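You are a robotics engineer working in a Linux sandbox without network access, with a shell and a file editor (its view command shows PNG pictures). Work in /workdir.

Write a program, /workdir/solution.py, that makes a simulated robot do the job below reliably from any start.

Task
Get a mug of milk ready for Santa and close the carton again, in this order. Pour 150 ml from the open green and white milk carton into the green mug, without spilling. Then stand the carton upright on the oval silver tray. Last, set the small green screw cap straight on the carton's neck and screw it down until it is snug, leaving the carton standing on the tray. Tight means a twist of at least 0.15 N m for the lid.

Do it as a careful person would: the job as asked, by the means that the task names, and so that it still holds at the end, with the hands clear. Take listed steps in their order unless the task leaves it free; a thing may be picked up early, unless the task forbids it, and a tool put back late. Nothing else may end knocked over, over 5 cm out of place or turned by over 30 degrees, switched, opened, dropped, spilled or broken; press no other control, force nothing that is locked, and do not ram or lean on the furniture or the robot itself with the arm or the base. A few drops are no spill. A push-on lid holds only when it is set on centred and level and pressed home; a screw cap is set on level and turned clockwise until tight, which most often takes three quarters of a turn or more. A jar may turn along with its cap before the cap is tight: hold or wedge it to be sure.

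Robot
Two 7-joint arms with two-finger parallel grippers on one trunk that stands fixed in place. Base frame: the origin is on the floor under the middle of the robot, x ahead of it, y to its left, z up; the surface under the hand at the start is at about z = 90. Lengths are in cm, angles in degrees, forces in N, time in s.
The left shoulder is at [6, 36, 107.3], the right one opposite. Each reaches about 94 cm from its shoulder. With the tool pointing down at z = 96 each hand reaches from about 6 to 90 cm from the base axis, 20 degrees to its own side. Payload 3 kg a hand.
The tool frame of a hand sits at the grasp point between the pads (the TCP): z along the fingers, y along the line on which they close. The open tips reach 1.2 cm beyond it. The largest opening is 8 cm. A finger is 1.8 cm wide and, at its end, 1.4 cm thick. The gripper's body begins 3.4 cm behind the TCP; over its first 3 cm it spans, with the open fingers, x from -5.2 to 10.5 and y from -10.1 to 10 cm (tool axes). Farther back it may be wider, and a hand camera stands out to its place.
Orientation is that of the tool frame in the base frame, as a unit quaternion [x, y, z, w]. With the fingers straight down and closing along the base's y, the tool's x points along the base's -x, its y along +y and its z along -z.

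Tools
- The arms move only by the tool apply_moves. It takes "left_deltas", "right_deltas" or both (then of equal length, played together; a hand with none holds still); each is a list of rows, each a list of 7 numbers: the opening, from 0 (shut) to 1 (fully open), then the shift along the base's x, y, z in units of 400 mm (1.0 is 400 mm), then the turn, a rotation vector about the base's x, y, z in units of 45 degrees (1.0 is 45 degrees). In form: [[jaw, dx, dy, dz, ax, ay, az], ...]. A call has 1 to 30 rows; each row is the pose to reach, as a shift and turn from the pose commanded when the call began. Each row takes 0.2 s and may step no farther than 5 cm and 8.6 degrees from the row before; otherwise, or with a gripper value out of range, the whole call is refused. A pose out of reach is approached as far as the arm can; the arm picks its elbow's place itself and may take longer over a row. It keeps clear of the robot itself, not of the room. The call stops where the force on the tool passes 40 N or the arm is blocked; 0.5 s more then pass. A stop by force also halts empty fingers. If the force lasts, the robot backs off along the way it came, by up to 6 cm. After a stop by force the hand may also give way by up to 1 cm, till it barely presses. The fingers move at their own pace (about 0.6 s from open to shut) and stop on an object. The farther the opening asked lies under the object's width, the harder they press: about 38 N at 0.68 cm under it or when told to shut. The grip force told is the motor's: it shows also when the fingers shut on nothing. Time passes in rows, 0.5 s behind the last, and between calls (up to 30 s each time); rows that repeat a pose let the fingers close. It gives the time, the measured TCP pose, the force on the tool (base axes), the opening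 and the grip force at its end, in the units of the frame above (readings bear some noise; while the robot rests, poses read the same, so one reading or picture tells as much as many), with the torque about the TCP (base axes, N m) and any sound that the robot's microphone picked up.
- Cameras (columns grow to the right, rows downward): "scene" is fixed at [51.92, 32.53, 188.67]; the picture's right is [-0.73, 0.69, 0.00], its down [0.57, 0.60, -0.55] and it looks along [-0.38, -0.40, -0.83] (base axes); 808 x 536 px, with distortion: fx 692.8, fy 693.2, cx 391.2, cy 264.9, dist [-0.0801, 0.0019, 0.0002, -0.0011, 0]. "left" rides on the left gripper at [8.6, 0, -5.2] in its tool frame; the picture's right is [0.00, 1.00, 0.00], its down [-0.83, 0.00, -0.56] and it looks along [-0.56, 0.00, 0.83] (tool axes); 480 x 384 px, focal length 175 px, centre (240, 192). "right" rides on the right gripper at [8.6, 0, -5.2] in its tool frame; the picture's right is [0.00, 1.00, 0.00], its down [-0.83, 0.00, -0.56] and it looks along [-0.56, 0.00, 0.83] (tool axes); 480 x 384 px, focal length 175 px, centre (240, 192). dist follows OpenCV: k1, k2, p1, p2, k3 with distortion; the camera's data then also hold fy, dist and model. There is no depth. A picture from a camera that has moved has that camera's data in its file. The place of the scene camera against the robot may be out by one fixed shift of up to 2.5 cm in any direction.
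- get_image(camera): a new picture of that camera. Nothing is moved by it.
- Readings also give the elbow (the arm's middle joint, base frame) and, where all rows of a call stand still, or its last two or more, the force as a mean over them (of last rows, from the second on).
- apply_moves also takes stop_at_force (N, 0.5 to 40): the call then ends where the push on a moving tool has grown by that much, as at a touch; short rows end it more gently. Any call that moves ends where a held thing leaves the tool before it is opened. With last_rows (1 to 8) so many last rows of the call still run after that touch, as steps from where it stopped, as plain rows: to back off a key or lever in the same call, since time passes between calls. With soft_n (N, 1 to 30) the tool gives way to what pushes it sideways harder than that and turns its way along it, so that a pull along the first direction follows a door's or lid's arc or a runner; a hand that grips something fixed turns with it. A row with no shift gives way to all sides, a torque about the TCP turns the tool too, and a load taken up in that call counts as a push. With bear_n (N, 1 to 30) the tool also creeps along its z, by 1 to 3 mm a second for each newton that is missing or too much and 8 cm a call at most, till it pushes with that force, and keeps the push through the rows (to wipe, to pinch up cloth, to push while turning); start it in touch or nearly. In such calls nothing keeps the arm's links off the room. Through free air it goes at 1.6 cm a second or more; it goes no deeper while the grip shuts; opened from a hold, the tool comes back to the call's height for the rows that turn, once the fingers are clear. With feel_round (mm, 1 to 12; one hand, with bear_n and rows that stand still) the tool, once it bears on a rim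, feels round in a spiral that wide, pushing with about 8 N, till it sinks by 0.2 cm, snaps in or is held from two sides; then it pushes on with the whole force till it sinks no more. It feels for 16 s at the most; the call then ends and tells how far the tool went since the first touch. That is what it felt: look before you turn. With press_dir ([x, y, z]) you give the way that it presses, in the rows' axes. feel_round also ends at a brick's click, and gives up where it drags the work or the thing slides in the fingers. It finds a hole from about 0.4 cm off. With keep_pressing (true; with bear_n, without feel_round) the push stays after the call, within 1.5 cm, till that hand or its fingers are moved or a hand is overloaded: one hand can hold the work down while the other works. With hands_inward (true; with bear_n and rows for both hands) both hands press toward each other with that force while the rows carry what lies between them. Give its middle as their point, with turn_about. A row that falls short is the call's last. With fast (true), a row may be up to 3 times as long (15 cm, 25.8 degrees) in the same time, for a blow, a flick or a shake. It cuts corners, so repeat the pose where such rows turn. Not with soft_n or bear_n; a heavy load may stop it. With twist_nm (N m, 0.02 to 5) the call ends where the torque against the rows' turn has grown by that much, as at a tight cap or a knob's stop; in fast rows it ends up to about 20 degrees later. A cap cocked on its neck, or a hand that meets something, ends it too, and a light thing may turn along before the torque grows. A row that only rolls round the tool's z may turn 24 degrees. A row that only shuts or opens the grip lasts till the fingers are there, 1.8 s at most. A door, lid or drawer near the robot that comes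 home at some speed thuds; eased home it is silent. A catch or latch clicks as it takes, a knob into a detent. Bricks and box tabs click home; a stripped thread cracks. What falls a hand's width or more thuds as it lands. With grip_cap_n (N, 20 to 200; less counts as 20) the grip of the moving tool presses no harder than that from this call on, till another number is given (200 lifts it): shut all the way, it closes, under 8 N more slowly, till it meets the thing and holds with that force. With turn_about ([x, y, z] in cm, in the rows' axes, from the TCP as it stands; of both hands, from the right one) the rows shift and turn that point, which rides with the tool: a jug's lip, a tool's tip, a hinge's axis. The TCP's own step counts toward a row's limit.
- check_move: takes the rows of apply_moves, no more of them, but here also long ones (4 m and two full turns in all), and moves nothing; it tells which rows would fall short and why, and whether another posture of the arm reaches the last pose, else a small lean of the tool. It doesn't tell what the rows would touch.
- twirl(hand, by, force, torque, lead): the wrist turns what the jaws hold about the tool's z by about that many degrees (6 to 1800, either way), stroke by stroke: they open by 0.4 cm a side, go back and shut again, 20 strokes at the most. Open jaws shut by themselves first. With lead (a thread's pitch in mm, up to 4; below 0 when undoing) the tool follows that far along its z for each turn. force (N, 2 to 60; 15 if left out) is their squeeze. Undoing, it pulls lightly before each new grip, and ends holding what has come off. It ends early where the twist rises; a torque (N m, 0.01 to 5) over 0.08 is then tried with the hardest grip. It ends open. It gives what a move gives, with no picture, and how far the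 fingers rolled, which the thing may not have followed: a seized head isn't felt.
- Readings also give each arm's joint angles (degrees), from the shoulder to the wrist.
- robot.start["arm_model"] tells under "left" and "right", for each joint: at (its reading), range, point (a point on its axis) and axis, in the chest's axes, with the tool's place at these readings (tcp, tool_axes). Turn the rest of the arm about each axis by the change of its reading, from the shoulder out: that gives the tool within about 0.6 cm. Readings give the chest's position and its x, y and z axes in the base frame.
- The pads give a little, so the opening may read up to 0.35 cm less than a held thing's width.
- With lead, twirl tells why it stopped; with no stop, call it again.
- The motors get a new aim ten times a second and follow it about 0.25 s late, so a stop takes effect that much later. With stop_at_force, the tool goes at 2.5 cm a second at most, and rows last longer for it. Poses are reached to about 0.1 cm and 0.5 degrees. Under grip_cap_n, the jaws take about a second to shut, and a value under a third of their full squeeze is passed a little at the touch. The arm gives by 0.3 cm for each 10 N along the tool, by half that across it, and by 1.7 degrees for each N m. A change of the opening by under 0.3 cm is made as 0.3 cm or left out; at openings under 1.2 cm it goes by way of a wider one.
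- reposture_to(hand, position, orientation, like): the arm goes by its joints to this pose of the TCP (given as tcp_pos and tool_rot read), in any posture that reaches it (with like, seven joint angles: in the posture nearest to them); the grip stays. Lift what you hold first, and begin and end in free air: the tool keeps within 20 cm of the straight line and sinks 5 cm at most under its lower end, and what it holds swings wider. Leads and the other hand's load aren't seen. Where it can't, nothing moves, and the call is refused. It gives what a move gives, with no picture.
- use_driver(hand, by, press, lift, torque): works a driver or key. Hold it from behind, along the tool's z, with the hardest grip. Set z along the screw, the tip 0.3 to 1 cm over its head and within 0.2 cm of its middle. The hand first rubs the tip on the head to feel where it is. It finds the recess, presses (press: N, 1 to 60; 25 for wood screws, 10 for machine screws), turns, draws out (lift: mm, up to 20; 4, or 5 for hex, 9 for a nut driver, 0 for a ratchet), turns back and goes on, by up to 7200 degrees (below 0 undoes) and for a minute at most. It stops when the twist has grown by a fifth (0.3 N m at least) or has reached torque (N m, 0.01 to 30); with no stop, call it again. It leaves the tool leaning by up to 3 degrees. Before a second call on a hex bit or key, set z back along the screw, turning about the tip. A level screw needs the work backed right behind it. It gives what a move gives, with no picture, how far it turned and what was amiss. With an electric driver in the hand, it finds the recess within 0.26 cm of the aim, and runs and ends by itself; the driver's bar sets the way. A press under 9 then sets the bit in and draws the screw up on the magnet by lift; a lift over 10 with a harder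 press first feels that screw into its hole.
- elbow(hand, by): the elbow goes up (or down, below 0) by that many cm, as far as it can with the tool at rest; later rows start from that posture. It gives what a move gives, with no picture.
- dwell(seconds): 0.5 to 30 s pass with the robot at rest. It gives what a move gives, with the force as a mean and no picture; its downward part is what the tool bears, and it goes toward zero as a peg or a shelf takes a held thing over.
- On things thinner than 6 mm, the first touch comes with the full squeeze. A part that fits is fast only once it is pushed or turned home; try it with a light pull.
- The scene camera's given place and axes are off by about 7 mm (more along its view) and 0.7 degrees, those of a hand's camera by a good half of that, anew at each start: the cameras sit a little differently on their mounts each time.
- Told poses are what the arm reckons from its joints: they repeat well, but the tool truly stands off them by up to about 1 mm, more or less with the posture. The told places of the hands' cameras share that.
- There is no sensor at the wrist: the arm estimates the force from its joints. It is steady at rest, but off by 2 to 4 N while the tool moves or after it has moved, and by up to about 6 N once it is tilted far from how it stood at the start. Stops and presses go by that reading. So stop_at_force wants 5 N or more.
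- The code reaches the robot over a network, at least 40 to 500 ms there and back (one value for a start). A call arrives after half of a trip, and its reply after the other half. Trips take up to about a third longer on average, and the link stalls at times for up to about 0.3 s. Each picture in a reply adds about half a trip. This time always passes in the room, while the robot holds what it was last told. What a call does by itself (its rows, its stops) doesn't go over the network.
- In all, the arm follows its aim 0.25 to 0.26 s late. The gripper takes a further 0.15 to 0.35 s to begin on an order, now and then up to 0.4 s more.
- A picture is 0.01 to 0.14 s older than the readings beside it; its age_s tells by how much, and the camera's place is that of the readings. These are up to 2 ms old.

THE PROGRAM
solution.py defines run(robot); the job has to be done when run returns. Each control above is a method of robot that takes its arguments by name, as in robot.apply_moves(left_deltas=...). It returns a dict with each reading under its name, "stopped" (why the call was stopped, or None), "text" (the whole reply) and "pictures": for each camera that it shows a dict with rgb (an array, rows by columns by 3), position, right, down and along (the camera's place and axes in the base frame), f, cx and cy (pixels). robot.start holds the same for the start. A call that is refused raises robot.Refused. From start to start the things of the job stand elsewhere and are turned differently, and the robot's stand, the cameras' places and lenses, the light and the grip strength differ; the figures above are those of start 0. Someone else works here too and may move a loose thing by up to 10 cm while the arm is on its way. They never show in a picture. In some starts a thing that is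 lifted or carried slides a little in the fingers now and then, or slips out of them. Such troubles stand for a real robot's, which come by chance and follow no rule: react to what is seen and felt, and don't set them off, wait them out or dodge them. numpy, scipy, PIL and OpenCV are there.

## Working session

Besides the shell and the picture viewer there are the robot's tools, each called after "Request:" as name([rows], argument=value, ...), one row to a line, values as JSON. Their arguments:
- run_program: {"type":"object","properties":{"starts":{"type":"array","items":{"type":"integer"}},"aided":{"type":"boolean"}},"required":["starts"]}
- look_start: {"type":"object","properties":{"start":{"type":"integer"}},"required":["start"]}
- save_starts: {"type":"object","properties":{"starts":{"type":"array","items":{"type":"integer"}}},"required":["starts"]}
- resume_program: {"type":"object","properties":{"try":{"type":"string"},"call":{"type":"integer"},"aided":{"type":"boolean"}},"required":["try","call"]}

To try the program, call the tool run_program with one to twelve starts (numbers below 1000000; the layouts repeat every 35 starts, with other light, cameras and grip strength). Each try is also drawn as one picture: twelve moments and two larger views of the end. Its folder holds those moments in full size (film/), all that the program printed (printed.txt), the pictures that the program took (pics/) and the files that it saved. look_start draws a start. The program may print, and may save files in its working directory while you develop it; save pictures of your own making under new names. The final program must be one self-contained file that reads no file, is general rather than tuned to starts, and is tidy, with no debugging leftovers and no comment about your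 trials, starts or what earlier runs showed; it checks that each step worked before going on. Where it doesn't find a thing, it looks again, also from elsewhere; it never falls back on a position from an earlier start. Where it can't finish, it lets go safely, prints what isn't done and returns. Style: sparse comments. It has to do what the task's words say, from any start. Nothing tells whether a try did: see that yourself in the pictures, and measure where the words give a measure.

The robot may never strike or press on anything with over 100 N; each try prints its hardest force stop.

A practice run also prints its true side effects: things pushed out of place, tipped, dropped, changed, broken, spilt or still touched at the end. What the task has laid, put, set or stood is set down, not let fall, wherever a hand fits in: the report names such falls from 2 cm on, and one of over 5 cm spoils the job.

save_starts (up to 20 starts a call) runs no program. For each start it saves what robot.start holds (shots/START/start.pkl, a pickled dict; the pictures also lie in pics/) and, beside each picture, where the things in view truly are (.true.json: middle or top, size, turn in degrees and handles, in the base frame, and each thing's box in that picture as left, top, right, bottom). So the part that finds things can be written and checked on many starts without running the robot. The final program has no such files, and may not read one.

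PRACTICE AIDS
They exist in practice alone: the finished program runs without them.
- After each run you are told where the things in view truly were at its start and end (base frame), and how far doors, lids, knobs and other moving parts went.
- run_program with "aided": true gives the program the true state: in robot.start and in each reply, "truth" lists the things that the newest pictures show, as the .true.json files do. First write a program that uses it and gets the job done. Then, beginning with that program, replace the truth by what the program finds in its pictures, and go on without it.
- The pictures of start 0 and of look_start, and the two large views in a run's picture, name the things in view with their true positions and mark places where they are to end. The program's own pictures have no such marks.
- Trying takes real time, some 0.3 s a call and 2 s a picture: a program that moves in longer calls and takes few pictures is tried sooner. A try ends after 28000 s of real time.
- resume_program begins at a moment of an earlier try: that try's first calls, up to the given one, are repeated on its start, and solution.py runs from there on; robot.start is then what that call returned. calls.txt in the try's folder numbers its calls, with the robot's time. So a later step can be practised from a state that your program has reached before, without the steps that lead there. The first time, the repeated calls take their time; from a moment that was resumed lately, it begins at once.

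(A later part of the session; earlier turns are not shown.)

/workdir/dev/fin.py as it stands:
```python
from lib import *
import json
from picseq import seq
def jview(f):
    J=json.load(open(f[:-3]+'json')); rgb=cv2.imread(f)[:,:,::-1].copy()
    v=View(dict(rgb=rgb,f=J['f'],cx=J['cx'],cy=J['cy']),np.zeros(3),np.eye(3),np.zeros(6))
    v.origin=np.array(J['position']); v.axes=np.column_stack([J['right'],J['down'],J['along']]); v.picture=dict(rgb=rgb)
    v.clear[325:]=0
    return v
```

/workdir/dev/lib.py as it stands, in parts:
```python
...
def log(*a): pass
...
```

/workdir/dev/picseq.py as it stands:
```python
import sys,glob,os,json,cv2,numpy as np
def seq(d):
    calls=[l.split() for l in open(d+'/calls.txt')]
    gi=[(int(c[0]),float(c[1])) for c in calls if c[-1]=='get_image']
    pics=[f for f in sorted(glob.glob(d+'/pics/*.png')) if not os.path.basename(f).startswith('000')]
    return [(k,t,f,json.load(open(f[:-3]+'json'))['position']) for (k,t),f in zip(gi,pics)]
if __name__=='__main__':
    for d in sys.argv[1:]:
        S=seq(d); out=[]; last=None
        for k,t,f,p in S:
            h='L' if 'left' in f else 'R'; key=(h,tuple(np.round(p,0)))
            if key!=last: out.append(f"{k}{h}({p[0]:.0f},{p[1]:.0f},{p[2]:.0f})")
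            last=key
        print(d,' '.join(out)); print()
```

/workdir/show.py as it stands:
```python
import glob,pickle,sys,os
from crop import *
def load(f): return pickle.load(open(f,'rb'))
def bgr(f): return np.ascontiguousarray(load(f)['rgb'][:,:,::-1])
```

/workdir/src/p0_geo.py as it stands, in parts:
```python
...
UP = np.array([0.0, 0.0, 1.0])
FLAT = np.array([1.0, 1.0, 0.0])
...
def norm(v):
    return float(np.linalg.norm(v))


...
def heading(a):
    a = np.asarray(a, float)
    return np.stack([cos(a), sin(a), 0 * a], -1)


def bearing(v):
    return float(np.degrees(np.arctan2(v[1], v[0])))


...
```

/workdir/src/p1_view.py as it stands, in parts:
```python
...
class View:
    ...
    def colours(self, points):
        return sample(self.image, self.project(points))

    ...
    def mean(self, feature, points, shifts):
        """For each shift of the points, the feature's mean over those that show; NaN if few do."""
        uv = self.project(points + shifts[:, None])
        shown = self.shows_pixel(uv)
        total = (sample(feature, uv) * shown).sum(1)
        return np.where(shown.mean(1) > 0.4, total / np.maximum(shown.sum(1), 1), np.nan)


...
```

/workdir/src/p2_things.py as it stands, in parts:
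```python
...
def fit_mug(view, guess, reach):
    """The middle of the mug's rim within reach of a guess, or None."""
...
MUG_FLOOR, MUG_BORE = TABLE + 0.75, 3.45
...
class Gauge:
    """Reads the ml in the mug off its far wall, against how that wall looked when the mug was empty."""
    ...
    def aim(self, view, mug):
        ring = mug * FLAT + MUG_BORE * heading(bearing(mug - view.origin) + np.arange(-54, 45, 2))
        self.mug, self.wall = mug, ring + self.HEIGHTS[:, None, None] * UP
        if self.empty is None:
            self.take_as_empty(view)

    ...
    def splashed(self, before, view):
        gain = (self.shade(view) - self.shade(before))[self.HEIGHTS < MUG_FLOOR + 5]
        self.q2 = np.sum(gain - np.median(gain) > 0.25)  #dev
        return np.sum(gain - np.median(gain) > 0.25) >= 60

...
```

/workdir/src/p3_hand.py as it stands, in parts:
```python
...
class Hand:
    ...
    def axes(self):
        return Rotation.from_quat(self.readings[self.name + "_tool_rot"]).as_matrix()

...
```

```bash
cd /workdir && cat > dev/w8.py <<'E'
from fin import *
from multiprocessing import Pool
def work(d):
    cv2.setNumThreads(1)
    calls=[l.split() for l in open(d+'/calls.txt')]
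    dw=[int(c[0]) for c in calls if c[-1]=='dwell']
    if not dw: return None
    S=[s for s in seq(d) if 'right' in s[2] and abs(s[3][2]-111)<2]
    last=[s for s in S if s[0]>dw[-1]][0]
    S=[s for s in S if s[0]<=last[0] and norm(np.array(s[3])-last[3])<.4]
    vs=[jview(s[2]) for s in S]; v=vs[0]
    guess=v.origin+v.axes[:,2]*0; best_=None
    mug=fit_mug(v,v.origin,12)
    if mug is None: print('no mug',d); return None
    g=Gauge(); g.aim(v,mug)
    first=next(k for k in range(1,len(vs)) if g.splashed(vs[k-1],vs[k]))+1
    ang=np.arange(-80,71,2); H=Gauge.HEIGHTS
    ring=mug*FLAT+MUG_BORE*heading(bearing(mug-v.origin)+ang); wall=ring+H[:,None,None]*UP
    sh=lambda v: np.log(v.colours(wall).mean(2)+10).astype(np.float16)
    e=sh(vs[first-2])
    return dict(d=d.split('/')[-1],turn=150,ang=ang,gain=np.array([sh(v)-e for v in vs[first:]]),t=np.array([s[1] for s in S[first:]]),kind=['run_']*(len(vs)-first-1)+['fill'],dry=np.array([sh(b)-sh(a) for a,b in zip(vs[max(first-9,0):first-2],vs[max(first-8,1):first-1])]))
if __name__=='__main__':
    ds=sorted(glob.glob('/workdir/runs/056_start*')+glob.glob('/workdir/runs/06[78]_start*'))
    with Pool(2) as p: R=[r for r in p.map(work,ds) if r]
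    print(len(R)); pickle.dump(R,open('pours2.pkl','wb'))
E
cat > dev/w9.py <<'E'
from lib import *
from scipy.ndimage import correlate1d, median_filter
R=pickle.load(open('pours.pkl','rb'))+pickle.load(open('pours2.pkl','rb'))
H=Gauge.HEIGHTS; K=np.r_[np.ones(6),0,-np.ones(6)]/6
def finish(step):
    over=np.correlate(np.pad(step,(0,23)),np.r_[np.zeros(8),np.ones(16)]/16)
    score=step-2*np.maximum(over,0); k=score.argmax()
    rival=np.max(np.where(np.abs(np.arange(len(score))-k)>9,score,-1))
    return max(H[6+k]-MUG_FLOOR,0)*np.pi*MUG_BORE**2,score[k],rival
def cols(g,ang,lo,hi): return g[:,(ang>=lo)&(ang<=hi)].astype(float)
def steps(g): return np.array([np.correlate(c,K) for c in g.T]).T
def old(g,ang,turn): return finish(np.correlate(np.quantile(cols(g,ang,-54,45),.3,axis=1),K))
def mk(q,lo=-54,hi=45): return lambda g,ang,turn: finish(np.quantile(steps(cols(g,ang,lo,hi)),q,axis=1))
def gq(q): return lambda g,ang,turn: finish(np.correlate(np.quantile(cols(g,ang,-54,45),q,axis=1),K))
def follow(q,k):
    def f(g,ang,turn):
        s=k*(turn-150); return finish(np.quantile(steps(cols(g,ang,-54-s/2,45-s)),q,axis=1))
    return f
def gfollow(k):
    def f(g,ang,turn):
        s=k*(turn-150); return finish(np.correlate(np.quantile(cols(g,ang,-54-s/2,45-s),.3,axis=1),K))
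    return f
M={'old':old,'g.5':gq(.5),'s.3':mk(.3),'s.4':mk(.4),'s.5':mk(.5),'s.6':mk(.6),'s.5n':mk(.5,-54,25),'f.4':follow(.4,.7),'f.5':follow(.5,.7),'gf':gfollow(.7)}
out={k:[] for k in M}; dry={k:[] for k in M}; meta=[]
for r in R:
    V={k:np.array([f(g,r['ang'],r['turn']) for g in r['gain']]) for k,f in M.items()}
    ref=np.median([np.where(v[:,1]<.08,0,v[:,0]) for v in V.values()],0); ref=median_filter(ref,3,mode='nearest')
    for k in M: out[k].append(np.c_[V[k],ref]); dry[k]+=[M[k](g,r['ang'],r['turn'])[1] for g in r['dry']]
    meta+=[(r['turn'],r['d'],kk) for kk in r['kind']]
turn=np.array([m[0] for m in meta]); rest=np.array([m[2]=='fill' for m in meta])
for name,sel in (('std',abs(turn-150)<8),('low',turn<140),('high',turn>170)):
    print(name)
    for k in M:
        a=np.concatenate(out[k]); v=np.where(a[:,1]<.08,0,a[:,0]); e=v-a[:,3]; s=sel&(a[:,3]>60); lo=sel&(a[:,3]<=60)&(a[:,3]>10)
        print(f' {k:5} n {s.sum()} bad>10 {np.sum(abs(e[s])>10)} bad low {np.sum(abs(e[lo])>10)} sd {np.median(abs(e[s])):.1f} rest bias {e[sel&rest].mean():.1f} worst {abs(e[sel&rest]).max():.0f} score',np.quantile(a[s,1],(0,.02,.5)).round(2),'margin',np.quantile((a[:,1]-a[:,2])[s],(.02,.1)).round(2),f'dry {max(dry[k]):.3f}')
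E
cd dev && python3 w8.py && python3 w9.py
```

```text
no mug /workdir/runs/067_start1048
no mug /workdir/runs/067_start1050
no mug /workdir/runs/067_start1051
no mug /workdir/runs/068_start1059
no mug /workdir/runs/068_start1060
no mug /workdir/runs/056_start1040
no mug /workdir/runs/067_start1045
no mug /workdir/runs/068_start1063
no mug /workdir/runs/068_start1066
26
std
 old   n 774 bad>10 6 bad low 2 sd 0.9 rest bias -0.3 worst 9 score [0.13 0.18 0.33] margin [0.15 0.21] dry 0.046
 g.5   n 774 bad>10 4 bad low 6 sd 0.9 rest bias 0.0 worst 2 score [0.08 0.21 0.36] margin [0.16 0.23] dry 0.044
 s.3   n 774 bad>10 10 bad low 17 sd 1.9 rest bias -0.2 worst 4 score [0.05 0.1  0.27] margin [0.05 0.12] dry 0.033
 s.4   n 774 bad>10 3 bad low 3 sd 0.0 rest bias 0.2 worst 2 score [0.04 0.16 0.31] margin [0.12 0.18] dry 0.036
 s.5   n 774 bad>10 1 bad low 2 sd 0.0 rest bias 0.3 worst 2 score [0.11 0.2  0.34] margin [0.17 0.22] dry 0.044
 s.6   n 774 bad>10 1 bad low 1 sd 1.9 rest bias 0.4 worst 4 score [0.15 0.21 0.37] margin [0.19 0.25] dry 0.053
 s.5n  n 774 bad>10 1 bad low 1 sd 0.9 rest bias 0.0 worst 4 score [0.11 0.21 0.36] margin [0.18 0.23] dry 0.050
 f.4   n 774 bad>10 2 bad low 3 sd 0.0 rest bias 0.3 worst 2 score [0.04 0.16 0.31] margin [0.12 0.18] dry 0.035
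 f.5   n 774 bad>10 1 bad low 2 sd 0.0 rest bias 0.3 worst 2 score [0.13 0.2  0.34] margin [0.17 0.22] dry 0.044
 gf    n 774 bad>10 6 bad low 2 sd 0.9 rest bias -0.3 worst 9 score [0.13 0.18 0.34] margin [0.15 0.21] dry 0.339
low
 old   n 53 bad>10 1 bad low 0 sd 1.9 rest bias -0.7 worst 2 score [0.2  0.22 0.34] margin [0.19 0.23] dry 0.046
 g.5   n 53 bad>10 1 bad low 3 sd 1.9 rest bias -1.6 worst 5 score [0.13 0.14 0.31] margin [0.09 0.18] dry 0.044
 s.3   n 53 bad>10 0 bad low 7 sd 0.9 rest bias -0.2 worst 1 score [0.08 0.09 0.24] margin [0.03 0.1 ] dry 0.033
 s.4   n 53 bad>10 0 bad low 3 sd 0.9 rest bias -1.6 worst 5 score [0.09 0.13 0.26] margin [0.11 0.15] dry 0.036
 s.5   n 53 bad>10 0 bad low 0 sd 0.9 rest bias 0.2 worst 1 score [0.11 0.17 0.29] margin [0.13 0.2 ] dry 0.044
 s.6   n 53 bad>10 0 bad low 0 sd 1.9 rest bias 0.2 worst 1 score [0.08 0.14 0.31] margin [0.08 0.2 ] dry 0.053
 s.5n  n 53 bad>10 1 bad low 1 sd 0.9 rest bias 0.2 worst 3 score [0.07 0.16 0.29] margin [0.11 0.15] dry 0.050
 f.4   n 53 bad>10 0 bad low 1 sd 0.9 rest bias -0.2 worst 2 score [0.11 0.12 0.24] margin [0.1  0.13] dry 0.035
 f.5   n 53 bad>10 0 bad low 0 sd 0.9 rest bias 0.2 worst 1 score [0.15 0.15 0.28] margin [0.14 0.17] dry 0.044
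 gf    n 53 bad>10 1 bad low 0 sd 1.9 rest bias -0.7 worst 2 score [0.2  0.21 0.32] margin [0.16 0.23] dry 0.339
high
 old   n 125 bad>10 21 bad low 1 sd 1.9 rest bias -15.5 worst 45 score [0.05 0.07 0.25] margin [0.   0.02] dry 0.046
 g.5   n 125 bad>10 0 bad low 2 sd 0.9 rest bias -1.4 worst 5 score [0.18 0.19 0.32] margin [0.08 0.16] dry 0.044
 s.3   n 125 bad>10 12 bad low 2 sd 1.9 rest bias -3.6 worst 29 score [0.06 0.08 0.21] margin [0.02 0.06] dry 0.033
 s.4   n 125 bad>10 0 bad low 1 sd 0.9 rest bias 0.7 worst 2 score [0.09 0.13 0.26] margin [0.11 0.16] dry 0.036
 s.5   n 125 bad>10 0 bad low 0 sd 0.0 rest bias 0.5 worst 6 score [0.13 0.18 0.29] margin [0.17 0.21] dry 0.044
 s.6   n 125 bad>10 0 bad low 0 sd 0.9 rest bias 0.3 worst 2 score [0.2  0.22 0.33] margin [0.19 0.24] dry 0.053
 s.5n  n 125 bad>10 0 bad low 0 sd 0.0 rest bias 0.3 worst 2 score [0.2  0.23 0.34] margin [0.22 0.25] dry 0.050
 f.4   n 125 bad>10 0 bad low 0 sd 0.9 rest bias 0.1 worst 2 score [0.19 0.21 0.3 ] margin [0.18 0.22] dry 0.035
 f.5   n 125 bad>10 0 bad low 0 sd 0.0 rest bias -0.1 worst 2 score [0.21 0.24 0.32] margin [0.21 0.25] dry 0.044
 gf    n 125 bad>10 0 bad low 0 sd 1.9 rest bias -1.1 worst 4 score [0.16 0.19 0.3 ] margin [0.12 0.18] dry 0.339
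```

```bash
cd /workdir && ls && cat build.sh && wc -l src/*.py && cat src/p2_things.py
```

```text
__pycache__
build.sh
crop.py
dev
final_v1.py
final_v2.py
final_v3.py
k1.py
kin.py
mont.py
pics
runs
shots
show.py
solution.py
src
src_bak_041
src_bak_047
src_bak_056
src_bak_068
start0
summ.py
t1.py
v
#!/bin/bash
# build.sh dev [extra files] | final
cd /workdir
if [ "$1" = final ]; then cat src/p[0-9]_*.py | grep -v '#dev$' > solution.py; else shift; cat src/p[0-9]_*.py src/z_dev.py "$@" > solution.py; fi
python3 -m py_compile solution.py
   47 src/base0.py
   83 src/c1.py
   20 src/e1.py
   40 src/e2.py
   21 src/e3.py
   34 src/e4.py
   20 src/e5.py
   41 src/e6.py
   10 src/e7.py
   15 src/e8.py
   18 src/e9.py
   93 src/p0_geo.py
  242 src/p1_view.py
  287 src/p2_things.py
   97 src/p3_hand.py
  771 src/p4_job.py
   10 src/x1.py
   17 src/x2.py
    4 src/x_flip.py
   12 src/x_leave.py
    3 src/x_nopour.py
   26 src/x_probe.py
   18 src/x_reach.py
    8 src/x_res.py
   12 src/x_res2.py
    6 src/x_seat.py
   28 src/x_turns.py
   41 src/x_weigh.py
    1 src/x_which.py
   70 src/z_dev.py
 2095 total


# ---------------------------------------------------------------- the carton

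TABLE = 90.0

# The carton's frame lies in the middle of the neck's mouth: z up, x through a side with a flap.
CARTON_HEIGHT = 23.23
CARTON_WIDTH = 6.7
ROOF = -1.15
FLANGE, FLANGE_RADIUS = -1.01, 1.65
NECK_RADIUS, LIP = 1.05, 0.9


def neck_edges(eye):
    near = bearing(eye)
    edges = [(arc(FLANGE_RADIUS, FLANGE, near - 100, near + 100, 20), FLANGE * UP, -GREEN)]
    if eye[2] < 1.5 * norm(eye[:2]):
        edges += flanks(eye, NECK_RADIUS, -0.55, -0.08, 5)
        rim = near + (180 if eye[2] > 0 else 0)
        edges.append((arc(NECK_RADIUS, 0, rim - 65, rim + 65, 10), -0.5 * UP, ANY))
    return edges


def carton_edges(eye):
    """The edges of the carton's upper end that the eye sees."""
    edges = neck_edges(eye)
    for quarter in range(4):
        R, flap = rotation([0, 0, 90 * quarter]), quarter % 2 == 0
        half = 3.47 if flap else 3.3
        if (eye @ R)[0] < half + 0.1 * norm(eye):
            lines = [segment([half, 1.6 * s, ROOF], [half, 3.1 * s, ROOF], 5) for s in (-1, 1)]
            inside = np.array([0, 0, ROOF - 0.3 * (eye[2] < 0.5 * norm(eye))])
        elif flap:
            lines = [segment([3.56, 2.85 * s, -1.4], [3.56, 0.28 * s, -4.0], 10) for s in (-1, 1)]
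            inside = np.array([half, 0, ROOF])
        else:
            lines = [segment([half, -2.8, -1.76], [half, 2.8, -1.76], 16)]
            inside = np.array([half, 0, ROOF])
        edges += placed([(line, inside, GREEN) for line in lines], np.zeros(3), R)
    return edges


def fit_carton(view, *search):
    fit = fit_thing(view, view.green, carton_edges, *search)
    fit_carton.q = fit.contrast, fit.support  #dev
    return fit if fit.contrast > 0.2 and fit.support > 0.35 and fit.contrast + fit.support > 0.75 else None


def standing_carton(view, top, side, reach=1.5, turns=(0, 90)):
    """The pose of the upright carton near a guess of its top and of a side's heading, or None."""
    return fit_carton(view, top, [rotation((side + a) * UP) for a in turns], np.eye(3), (reach, reach, 0),
                      (0.5, 0.5, 0.07, 0.05, 0.05, 4))


def find_carton(view, floor=TABLE):
    middle = view.origin * FLAT + (floor + CARTON_HEIGHT) * UP
    shifts = grid((25, 35, 0), 0.5)
    rings = [view.mean(view.green, middle + arc(radius, ROOF, n=12), shifts) for radius in (1.0, 2.7, 5.6)]
    for _, shift in best(rings[1] - (rings[0] + rings[2]) / 2, shifts, 3):
        found = standing_carton(view, middle + shift, 0, 0.8, range(0, 180, 6))
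        if found:
            return found
    return None


def held_carton(view, top, carton, tool):
    """The pose of the carton in the fingers, which may have slid from the pose given; or None."""
    attitudes = [rotation(swing * tool[:, 1]) @ carton for swing in (-3, 0, 3)]
    for slide in (0, 4, 6):
        fit = fit_carton(view, top - slide * tool[:, 0], attitudes, tool, (3.6, 0, 0.8), (0.4, 0.1, 0.3, 0.3, 1.5, 0.3))
        if fit:
            return fit
    return None


# ---------------------------------------------------------------- the mug, the tray and the cap

MUG_RIM, MUG_RADIUS = TABLE + 9.5, 3.85
TRAY_FLOOR, TRAY_RIM, TRAY_HALVES = TABLE + 1.93, TABLE + 3.2, np.array([16.25, 10.6, 1.0])
CAP_RADIUS, CAP_HEIGHT = 1.35, 1.15


def green_spokes(view, mug, radii):
    spokes = mug + heading(np.arange(0, 360, 3))[:, None] * radii[:, None] - 2 * UP
    return (sample(view.green, view.project(spokes)) * view.shows(spokes)).mean(1)


def rim_of(mug, radius=MUG_RADIUS):
    return [(mug + arc(radius, 0, n=60), mug, LIGHT)]


def fit_mug(view, guess, reach):
    """The middle of the mug's rim within reach of a guess, or None."""
    guess = guess * FLAT + MUG_RIM * UP
    scale = view.scale_at(guess)
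    shifts = grid((reach, reach, 0), max(0.12, 1.5 / scale))
    fits = []
    for score, shift in best(contrast(view, view.pale, rim_of(guess), shifts, (1.5, 3)), shifts, 3 if reach > 3 else 1):
        x, support, shown = fit_edges([view], lambda x: rim_of(x[:3], x[3]), [*(guess + shift), MUG_RADIUS],
                                      (0.5, 0.5, 0.02, 0.4 / scale), (3, 2, 1.5))
        outside = green_spokes(view, x[:3], np.linspace(4.5, 6.0, 4)).max()
        fit_mug.q = score, support, shown, outside  #dev
        if support > 0.6 and shown > 0.5 and outside > 0.3:
            fits.append((score + support, x[:3]))
    return max(fits, key=lambda f: f[0])[1] if fits else None


def find_handle(view, mug):
    """The heading of the mug's handle as seen from above, or None."""
    green = green_spokes(view, mug, np.linspace(4.8, 7.0, 8))
    score = sum(np.roll(green, k) for k in (-1, 0, 1)) / 3 - np.maximum(np.roll(green, 8), np.roll(green, -8)) / 2
    find_handle.q = score.max()  #dev
    return 3.0 * score.argmax() if score.max() > 0.3 else None


def oval(x):
    middle = np.array([x[0], x[1], TRAY_RIM])
    return [(middle + (arc(1, 0, n=72) * TRAY_HALVES) @ rotation([0, 0, x[2]]).T, middle, LIGHT)]


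def fit_tray(views, guess, reach):
    """The middle of the tray within reach of a guess and the heading of its length, or None."""
    shifts, tried = grid((reach, reach, 0), 0.7), []
    for turn in range(0, 180, 10):
        scores = [contrast(view, view.pale, oval([*guess[:2], turn]), shifts, (3,)) for view in views]
        tried.append((*best(np.mean(scores, 0), shifts)[0], turn))
    score, shift, turn = max(tried, key=lambda t: t[0])
    x, support, shown = fit_edges(views, oval, [*(guess + shift)[:2], turn], (1, 1, 6), (4, 3, 3))
    fit_tray.q = score, support, shown  #dev
    return (np.array([x[0], x[1], TRAY_RIM]), x[2]) if score > 0.35 and support > 0.3 and shown > 0.6 else None


def cap_outline(eye):
    """The cap as seen from above. Its frame lies in the middle of its lower rim."""
    near = bearing(eye)
    return [(arc(1.2, CAP_HEIGHT - 0.05, near + 100, near + 260, 14), CAP_HEIGHT * UP, GREEN),
            (arc(CAP_RADIUS, 0.05, near - 80, near + 80, 14), np.zeros(3), GREEN)]


def cap_skirt(eye):
    """The lower part of the cap as seen from its side."""
    rim = bearing(eye) + (0 if eye[2] > 0 else 180)
    return ([(arc(CAP_RADIUS - 0.06, 0, rim - 70, rim + 70, 20), 0.5 * UP, DARK)]
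            + flanks(eye, CAP_RADIUS, 0.08, 0.16, 3, DARK) + flanks(eye, CAP_RADIUS - 0.03, 0.3, 0.55, 5, DARK))


def lying_cap(view, guess, reach):
    """The foot of the cap that lies at the height of the guess and within reach of it, or None."""
    shifts = grid((reach, reach, 0), max(0.1, 1.2 / view.scale_at(guess)))
    rings = [view.mean(view.green, guess + arc(radius, CAP_HEIGHT / 2, n=12), shifts) for radius in (0.7, 2.3)]
    spread = [0.5] * 2 + [0.02] * 4
    fits = [fit_thing(view, view.green, cap_outline, guess + shift, [np.eye(3)], np.eye(3), (0.6, 0.6, 0), spread)
            for score, shift in best(rings[0] - rings[1], shifts, 4) if score > 0.6]
    fit = max(fits, key=lambda f: f.contrast + f.support, default=None)
    lying_cap.q = (fit.contrast, fit.support, len(fits), sorted([f.contrast + f.support for f in fits] + [0])[-2]) if fit else None  #dev
    return fit.place if fit and fit.contrast > 0.7 and fit.support > (0.55 if reach > 2 else 0.35) else None


def shows_hollow(view, foot):
    """Whether the cap, seen from close by, lies open side up: its top is evenly lit, its hollow is not."""
    face = foot + np.concatenate([arc(radius, CAP_HEIGHT, n=int(40 * radius)) for radius in (0.2, 0.45, 0.65, 0.85)])
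    shows_hollow.q = np.ptp(np.quantile(sample(view.red, view.project(face)), (0.08, 0.92)))  #dev
    return np.ptp(np.quantile(sample(view.red, view.project(face)), (0.08, 0.92))) > 0.22


def cap_sag(view, foot):
    """How far under the given place the cap hangs in the fingers; NaN if it does not show."""
    spread = (0.05, 0.05, 0.3, 0.02, 0.02, 0.02)
    fit = fit_thing(view, view.green, cap_outline, foot, [np.eye(3)], np.eye(3), (0, 0, 0.9), spread)
    cap_sag.q = fit.contrast, fit.support  #dev
    return foot[2] - fit.place[2] if fit.contrast > 0.5 else np.nan


def sight_axes(view, point):
    """Axes with x along the level line of sight to the point and z up."""
    return rotation(bearing(point - view.origin) * UP)


def neck_from_side(view, top):
    """The middle of the bare neck's mouth, seen from close by at about its height; or None."""
    eye, axes = view.origin - top, sight_axes(view, top)
    near = bearing(eye)
    edges = flanks(eye, NECK_RADIUS, -0.85, -0.08, 12) + [
        (arc(NECK_RADIUS, 0, near + 110, near + 250, 14), -0.5 * UP, ANY),
        (arc(FLANGE_RADIUS, FLANGE, near - 80, near + 80, 10), FLANGE * UP, ANY)]
    shifts = (grid((0.16, 0.5, 0.28), 0.04) * [3, 1, 1]) @ axes.T
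    guess = top + best(sharpness(view, placed(edges, top, np.eye(3)), shifts), shifts)[0][1]
    x, support, _ = fit_edges([view], lambda x: placed(edges, x, np.eye(3)), guess, [0.2] * 3, (3, 2, 1.5))
    neck_from_side.q = support, *((x - top) @ axes)  #dev
    return x if support > 0.55 else None


def cap_from_side(view, top, foot):
    """The cap's offset from the neck's mouth, sideways and up, and its roll, in the view's axes; or None."""
    axes = sight_axes(view, top)
    cap = fit_thing(view, view.red, cap_skirt, foot, [np.eye(3)], axes, (0, 0.6, 0.7), (0.2, 0.3, 0.3, 4, 1, 0.01))
    cap_from_side.q = cap.contrast, cap.support  #dev
    cap_from_side.fit = cap  #dev
    if cap.contrast < 0.4 or cap.support < 0.5:
        return None
    return *((cap.place - top) @ axes)[1:], turn_of(cap.axes) @ axes[:, 0]


def cap_on_neck(view, top):
    """The height of the cap's lower rim over the neck's mouth and its roll, seen from close by; or None."""
    near, along = bearing(view.origin - top), sight_axes(view, top)[:, 0]
    rim = [(arc(CAP_RADIUS - 0.04, 0, near - 55, near + 55, 30), 0.5 * UP, DARK)]
    shifts = grid((0, 0, 0.7), 0.02) - 0.3 * UP
    ungreen = np.log(view.image + 12) @ np.float32([0.5, -0.8, 0.5])
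    tried = []
    for roll in range(-12, 13):
        score = contrast(view, ungreen, placed(rim, top, rotation(roll * along)), shifts, (1.5, 3))
        tried.append((*best(score, shifts)[0], roll))
    score, shift, roll = max(tried, key=lambda t: t[0])
    cap_on_neck.q = score  #dev
    return (shift[2], roll) if score > 0.15 else None


def cap_from_above(view, top, foot):
    """The cap's sideways offset from the neck, in the view's axes; or None."""
    axes, spread = sight_axes(view, top), (0.4, 0.3, 0.1, 0.01, 0.01, 0.01)
    neck = fit_thing(view, view.green, lambda eye: neck_edges(eye)[:1], top, [np.eye(3)], axes, (0.6, 0.6, 0), spread)
    cap = fit_thing(view, view.green, lambda eye: cap_outline(eye)[1:], foot, [np.eye(3)], axes, (0.6, 0.2, 0), spread)
    cap_from_above.q = neck.contrast, neck.support, cap.contrast, cap.support  #dev
    cap_from_above.fits = cap, neck  #dev
    if min(neck.support, cap.support) < 0.5:
        return None
    return (cap.place - neck.place) @ sight_axes(view, neck.place)[:, 1]


# ---------------------------------------------------------------- the milk

MUG_FLOOR, MUG_BORE = TABLE + 0.75, 3.45
TILTS = np.arange(30, 140, 0.1)


def kept_at(tilt):
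    """The ml that the carton keeps when it leans by the tilt."""
    back = np.linspace(-ROOF, CARTON_HEIGHT, 200)
    wet = CARTON_WIDTH / 2 - LIP + back * (cos(tilt) / sin(tilt))[..., None]
    return CARTON_WIDTH * np.ptp(back) * np.clip(wet, 0, CARTON_WIDTH).mean(-1)


def tilt_keeping(volume):
    return float(np.interp(-volume, -kept_at(TILTS), TILTS))


class Gauge:
    """Reads the ml in the mug off its far wall, against how that wall looked when the mug was empty."""

    HEIGHTS = np.arange(MUG_FLOOR - 1.0, MUG_RIM - 1.5, 0.05)

    def __init__(self):
        self.mug = self.wall = self.empty = None

    def aim(self, view, mug):
        ring = mug * FLAT + MUG_BORE * heading(bearing(mug - view.origin) + np.arange(-54, 45, 2))
        self.mug, self.wall = mug, ring + self.HEIGHTS[:, None, None] * UP
        if self.empty is None:
            self.take_as_empty(view)

    def take_as_empty(self, view):
        self.empty = self.shade(view)

    def shade(self, view):
        return np.log(view.colours(self.wall).mean(2) + 10)

    def in_place(self, view):
        self.q3 = contrast(view, view.pale, rim_of(self.mug), np.zeros((1, 3)), (1.5, 3))[0]  #dev
        return contrast(view, view.pale, rim_of(self.mug), np.zeros((1, 3)), (1.5, 3))[0] > 0.3

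    def splashed(self, before, view):
        gain = (self.shade(view) - self.shade(before))[self.HEIGHTS < MUG_FLOOR + 5]
        self.q2 = np.sum(gain - np.median(gain) > 0.25)  #dev
        return np.sum(gain - np.median(gain) > 0.25) >= 60

    def volume(self, view):
        """The milk's edge is a sharp step in brightness, with the wall over it unchanged."""
        gain = np.quantile(self.shade(view) - self.empty, 0.3, axis=1)
        step = np.correlate(gain, np.r_[np.ones(6), 0, -np.ones(6)] / 6)
        over = np.correlate(np.pad(step, (0, 23)), np.r_[np.zeros(8), np.ones(16)] / 16)
        score = step - 2 * np.maximum(over, 0)
        self.q = score.max()  #dev
        if score.max() < 0.08:
            return 0.0
        return max(self.HEIGHTS[6 + score.argmax()] - MUG_FLOOR, 0) * np.pi * MUG_BORE ** 2
```

```bash
cd /workdir && cat dev/w9.py
```

```text
from lib import *
from scipy.ndimage import correlate1d, median_filter
R=pickle.load(open('pours.pkl','rb'))+pickle.load(open('pours2.pkl','rb'))
H=Gauge.HEIGHTS; K=np.r_[np.ones(6),0,-np.ones(6)]/6
def finish(step):
    over=np.correlate(np.pad(step,(0,23)),np.r_[np.zeros(8),np.ones(16)]/16)
    score=step-2*np.maximum(over,0); k=score.argmax()
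    rival=np.max(np.where(np.abs(np.arange(len(score))-k)>9,score,-1))
    return max(H[6+k]-MUG_FLOOR,0)*np.pi*MUG_BORE**2,score[k],rival
def cols(g,ang,lo,hi): return g[:,(ang>=lo)&(ang<=hi)].astype(float)
def steps(g): return np.array([np.correlate(c,K) for c in g.T]).T
def old(g,ang,turn): return finish(np.correlate(np.quantile(cols(g,ang,-54,45),.3,axis=1),K))
def mk(q,lo=-54,hi=45): return lambda g,ang,turn: finish(np.quantile(steps(cols(g,ang,lo,hi)),q,axis=1))
def gq(q): return lambda g,ang,turn: finish(np.correlate(np.quantile(cols(g,ang,-54,45),q,axis=1),K))
def follow(q,k):
    def f(g,ang,turn):
        s=k*(turn-150); return finish(np.quantile(steps(cols(g,ang,-54-s/2,45-s)),q,axis=1))
    return f
def gfollow(k):
    def f(g,ang,turn):
        s=k*(turn-150); return finish(np.correlate(np.quantile(cols(g,ang,-54-s/2,45-s),.3,axis=1),K))
    return f
M={'old':old,'g.5':gq(.5),'s.3':mk(.3),'s.4':mk(.4),'s.5':mk(.5),'s.6':mk(.6),'s.5n':mk(.5,-54,25),'f.4':follow(.4,.7),'f.5':follow(.5,.7),'gf':gfollow(.7)}
out={k:[] for k in M}; dry={k:[] for k in M}; meta=[]
for r in R:
    V={k:np.array([f(g,r['ang'],r['turn']) for g in r['gain']]) for k,f in M.items()}
    ref=np.median([np.where(v[:,1]<.08,0,v[:,0]) for v in V.values()],0); ref=median_filter(ref,3,mode='nearest')
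    for k in M: out[k].append(np.c_[V[k],ref]); dry[k]+=[M[k](g,r['ang'],r['turn'])[1] for g in r['dry']]
    meta+=[(r['turn'],r['d'],kk) for kk in r['kind']]
turn=np.array([m[0] for m in meta]); rest=np.array([m[2]=='fill' for m in meta])
for name,sel in (('std',abs(turn-150)<8),('low',turn<140),('high',turn>170)):
    print(name)
    for k in M:
        a=np.concatenate(out[k]); v=np.where(a[:,1]<.08,0,a[:,0]); e=v-a[:,3]; s=sel&(a[:,3]>60); lo=sel&(a[:,3]<=60)&(a[:,3]>10)
        print(f' {k:5} n {s.sum()} bad>10 {np.sum(abs(e[s])>10)} bad low {np.sum(abs(e[lo])>10)} sd {np.median(abs(e[s])):.1f} rest bias {e[sel&rest].mean():.1f} worst {abs(e[sel&rest]).max():.0f} score',np.quantile(a[s,1],(0,.02,.5)).round(2),'margin',np.quantile((a[:,1]-a[:,2])[s],(.02,.1)).round(2),f'dry {max(dry[k]):.3f}')
```

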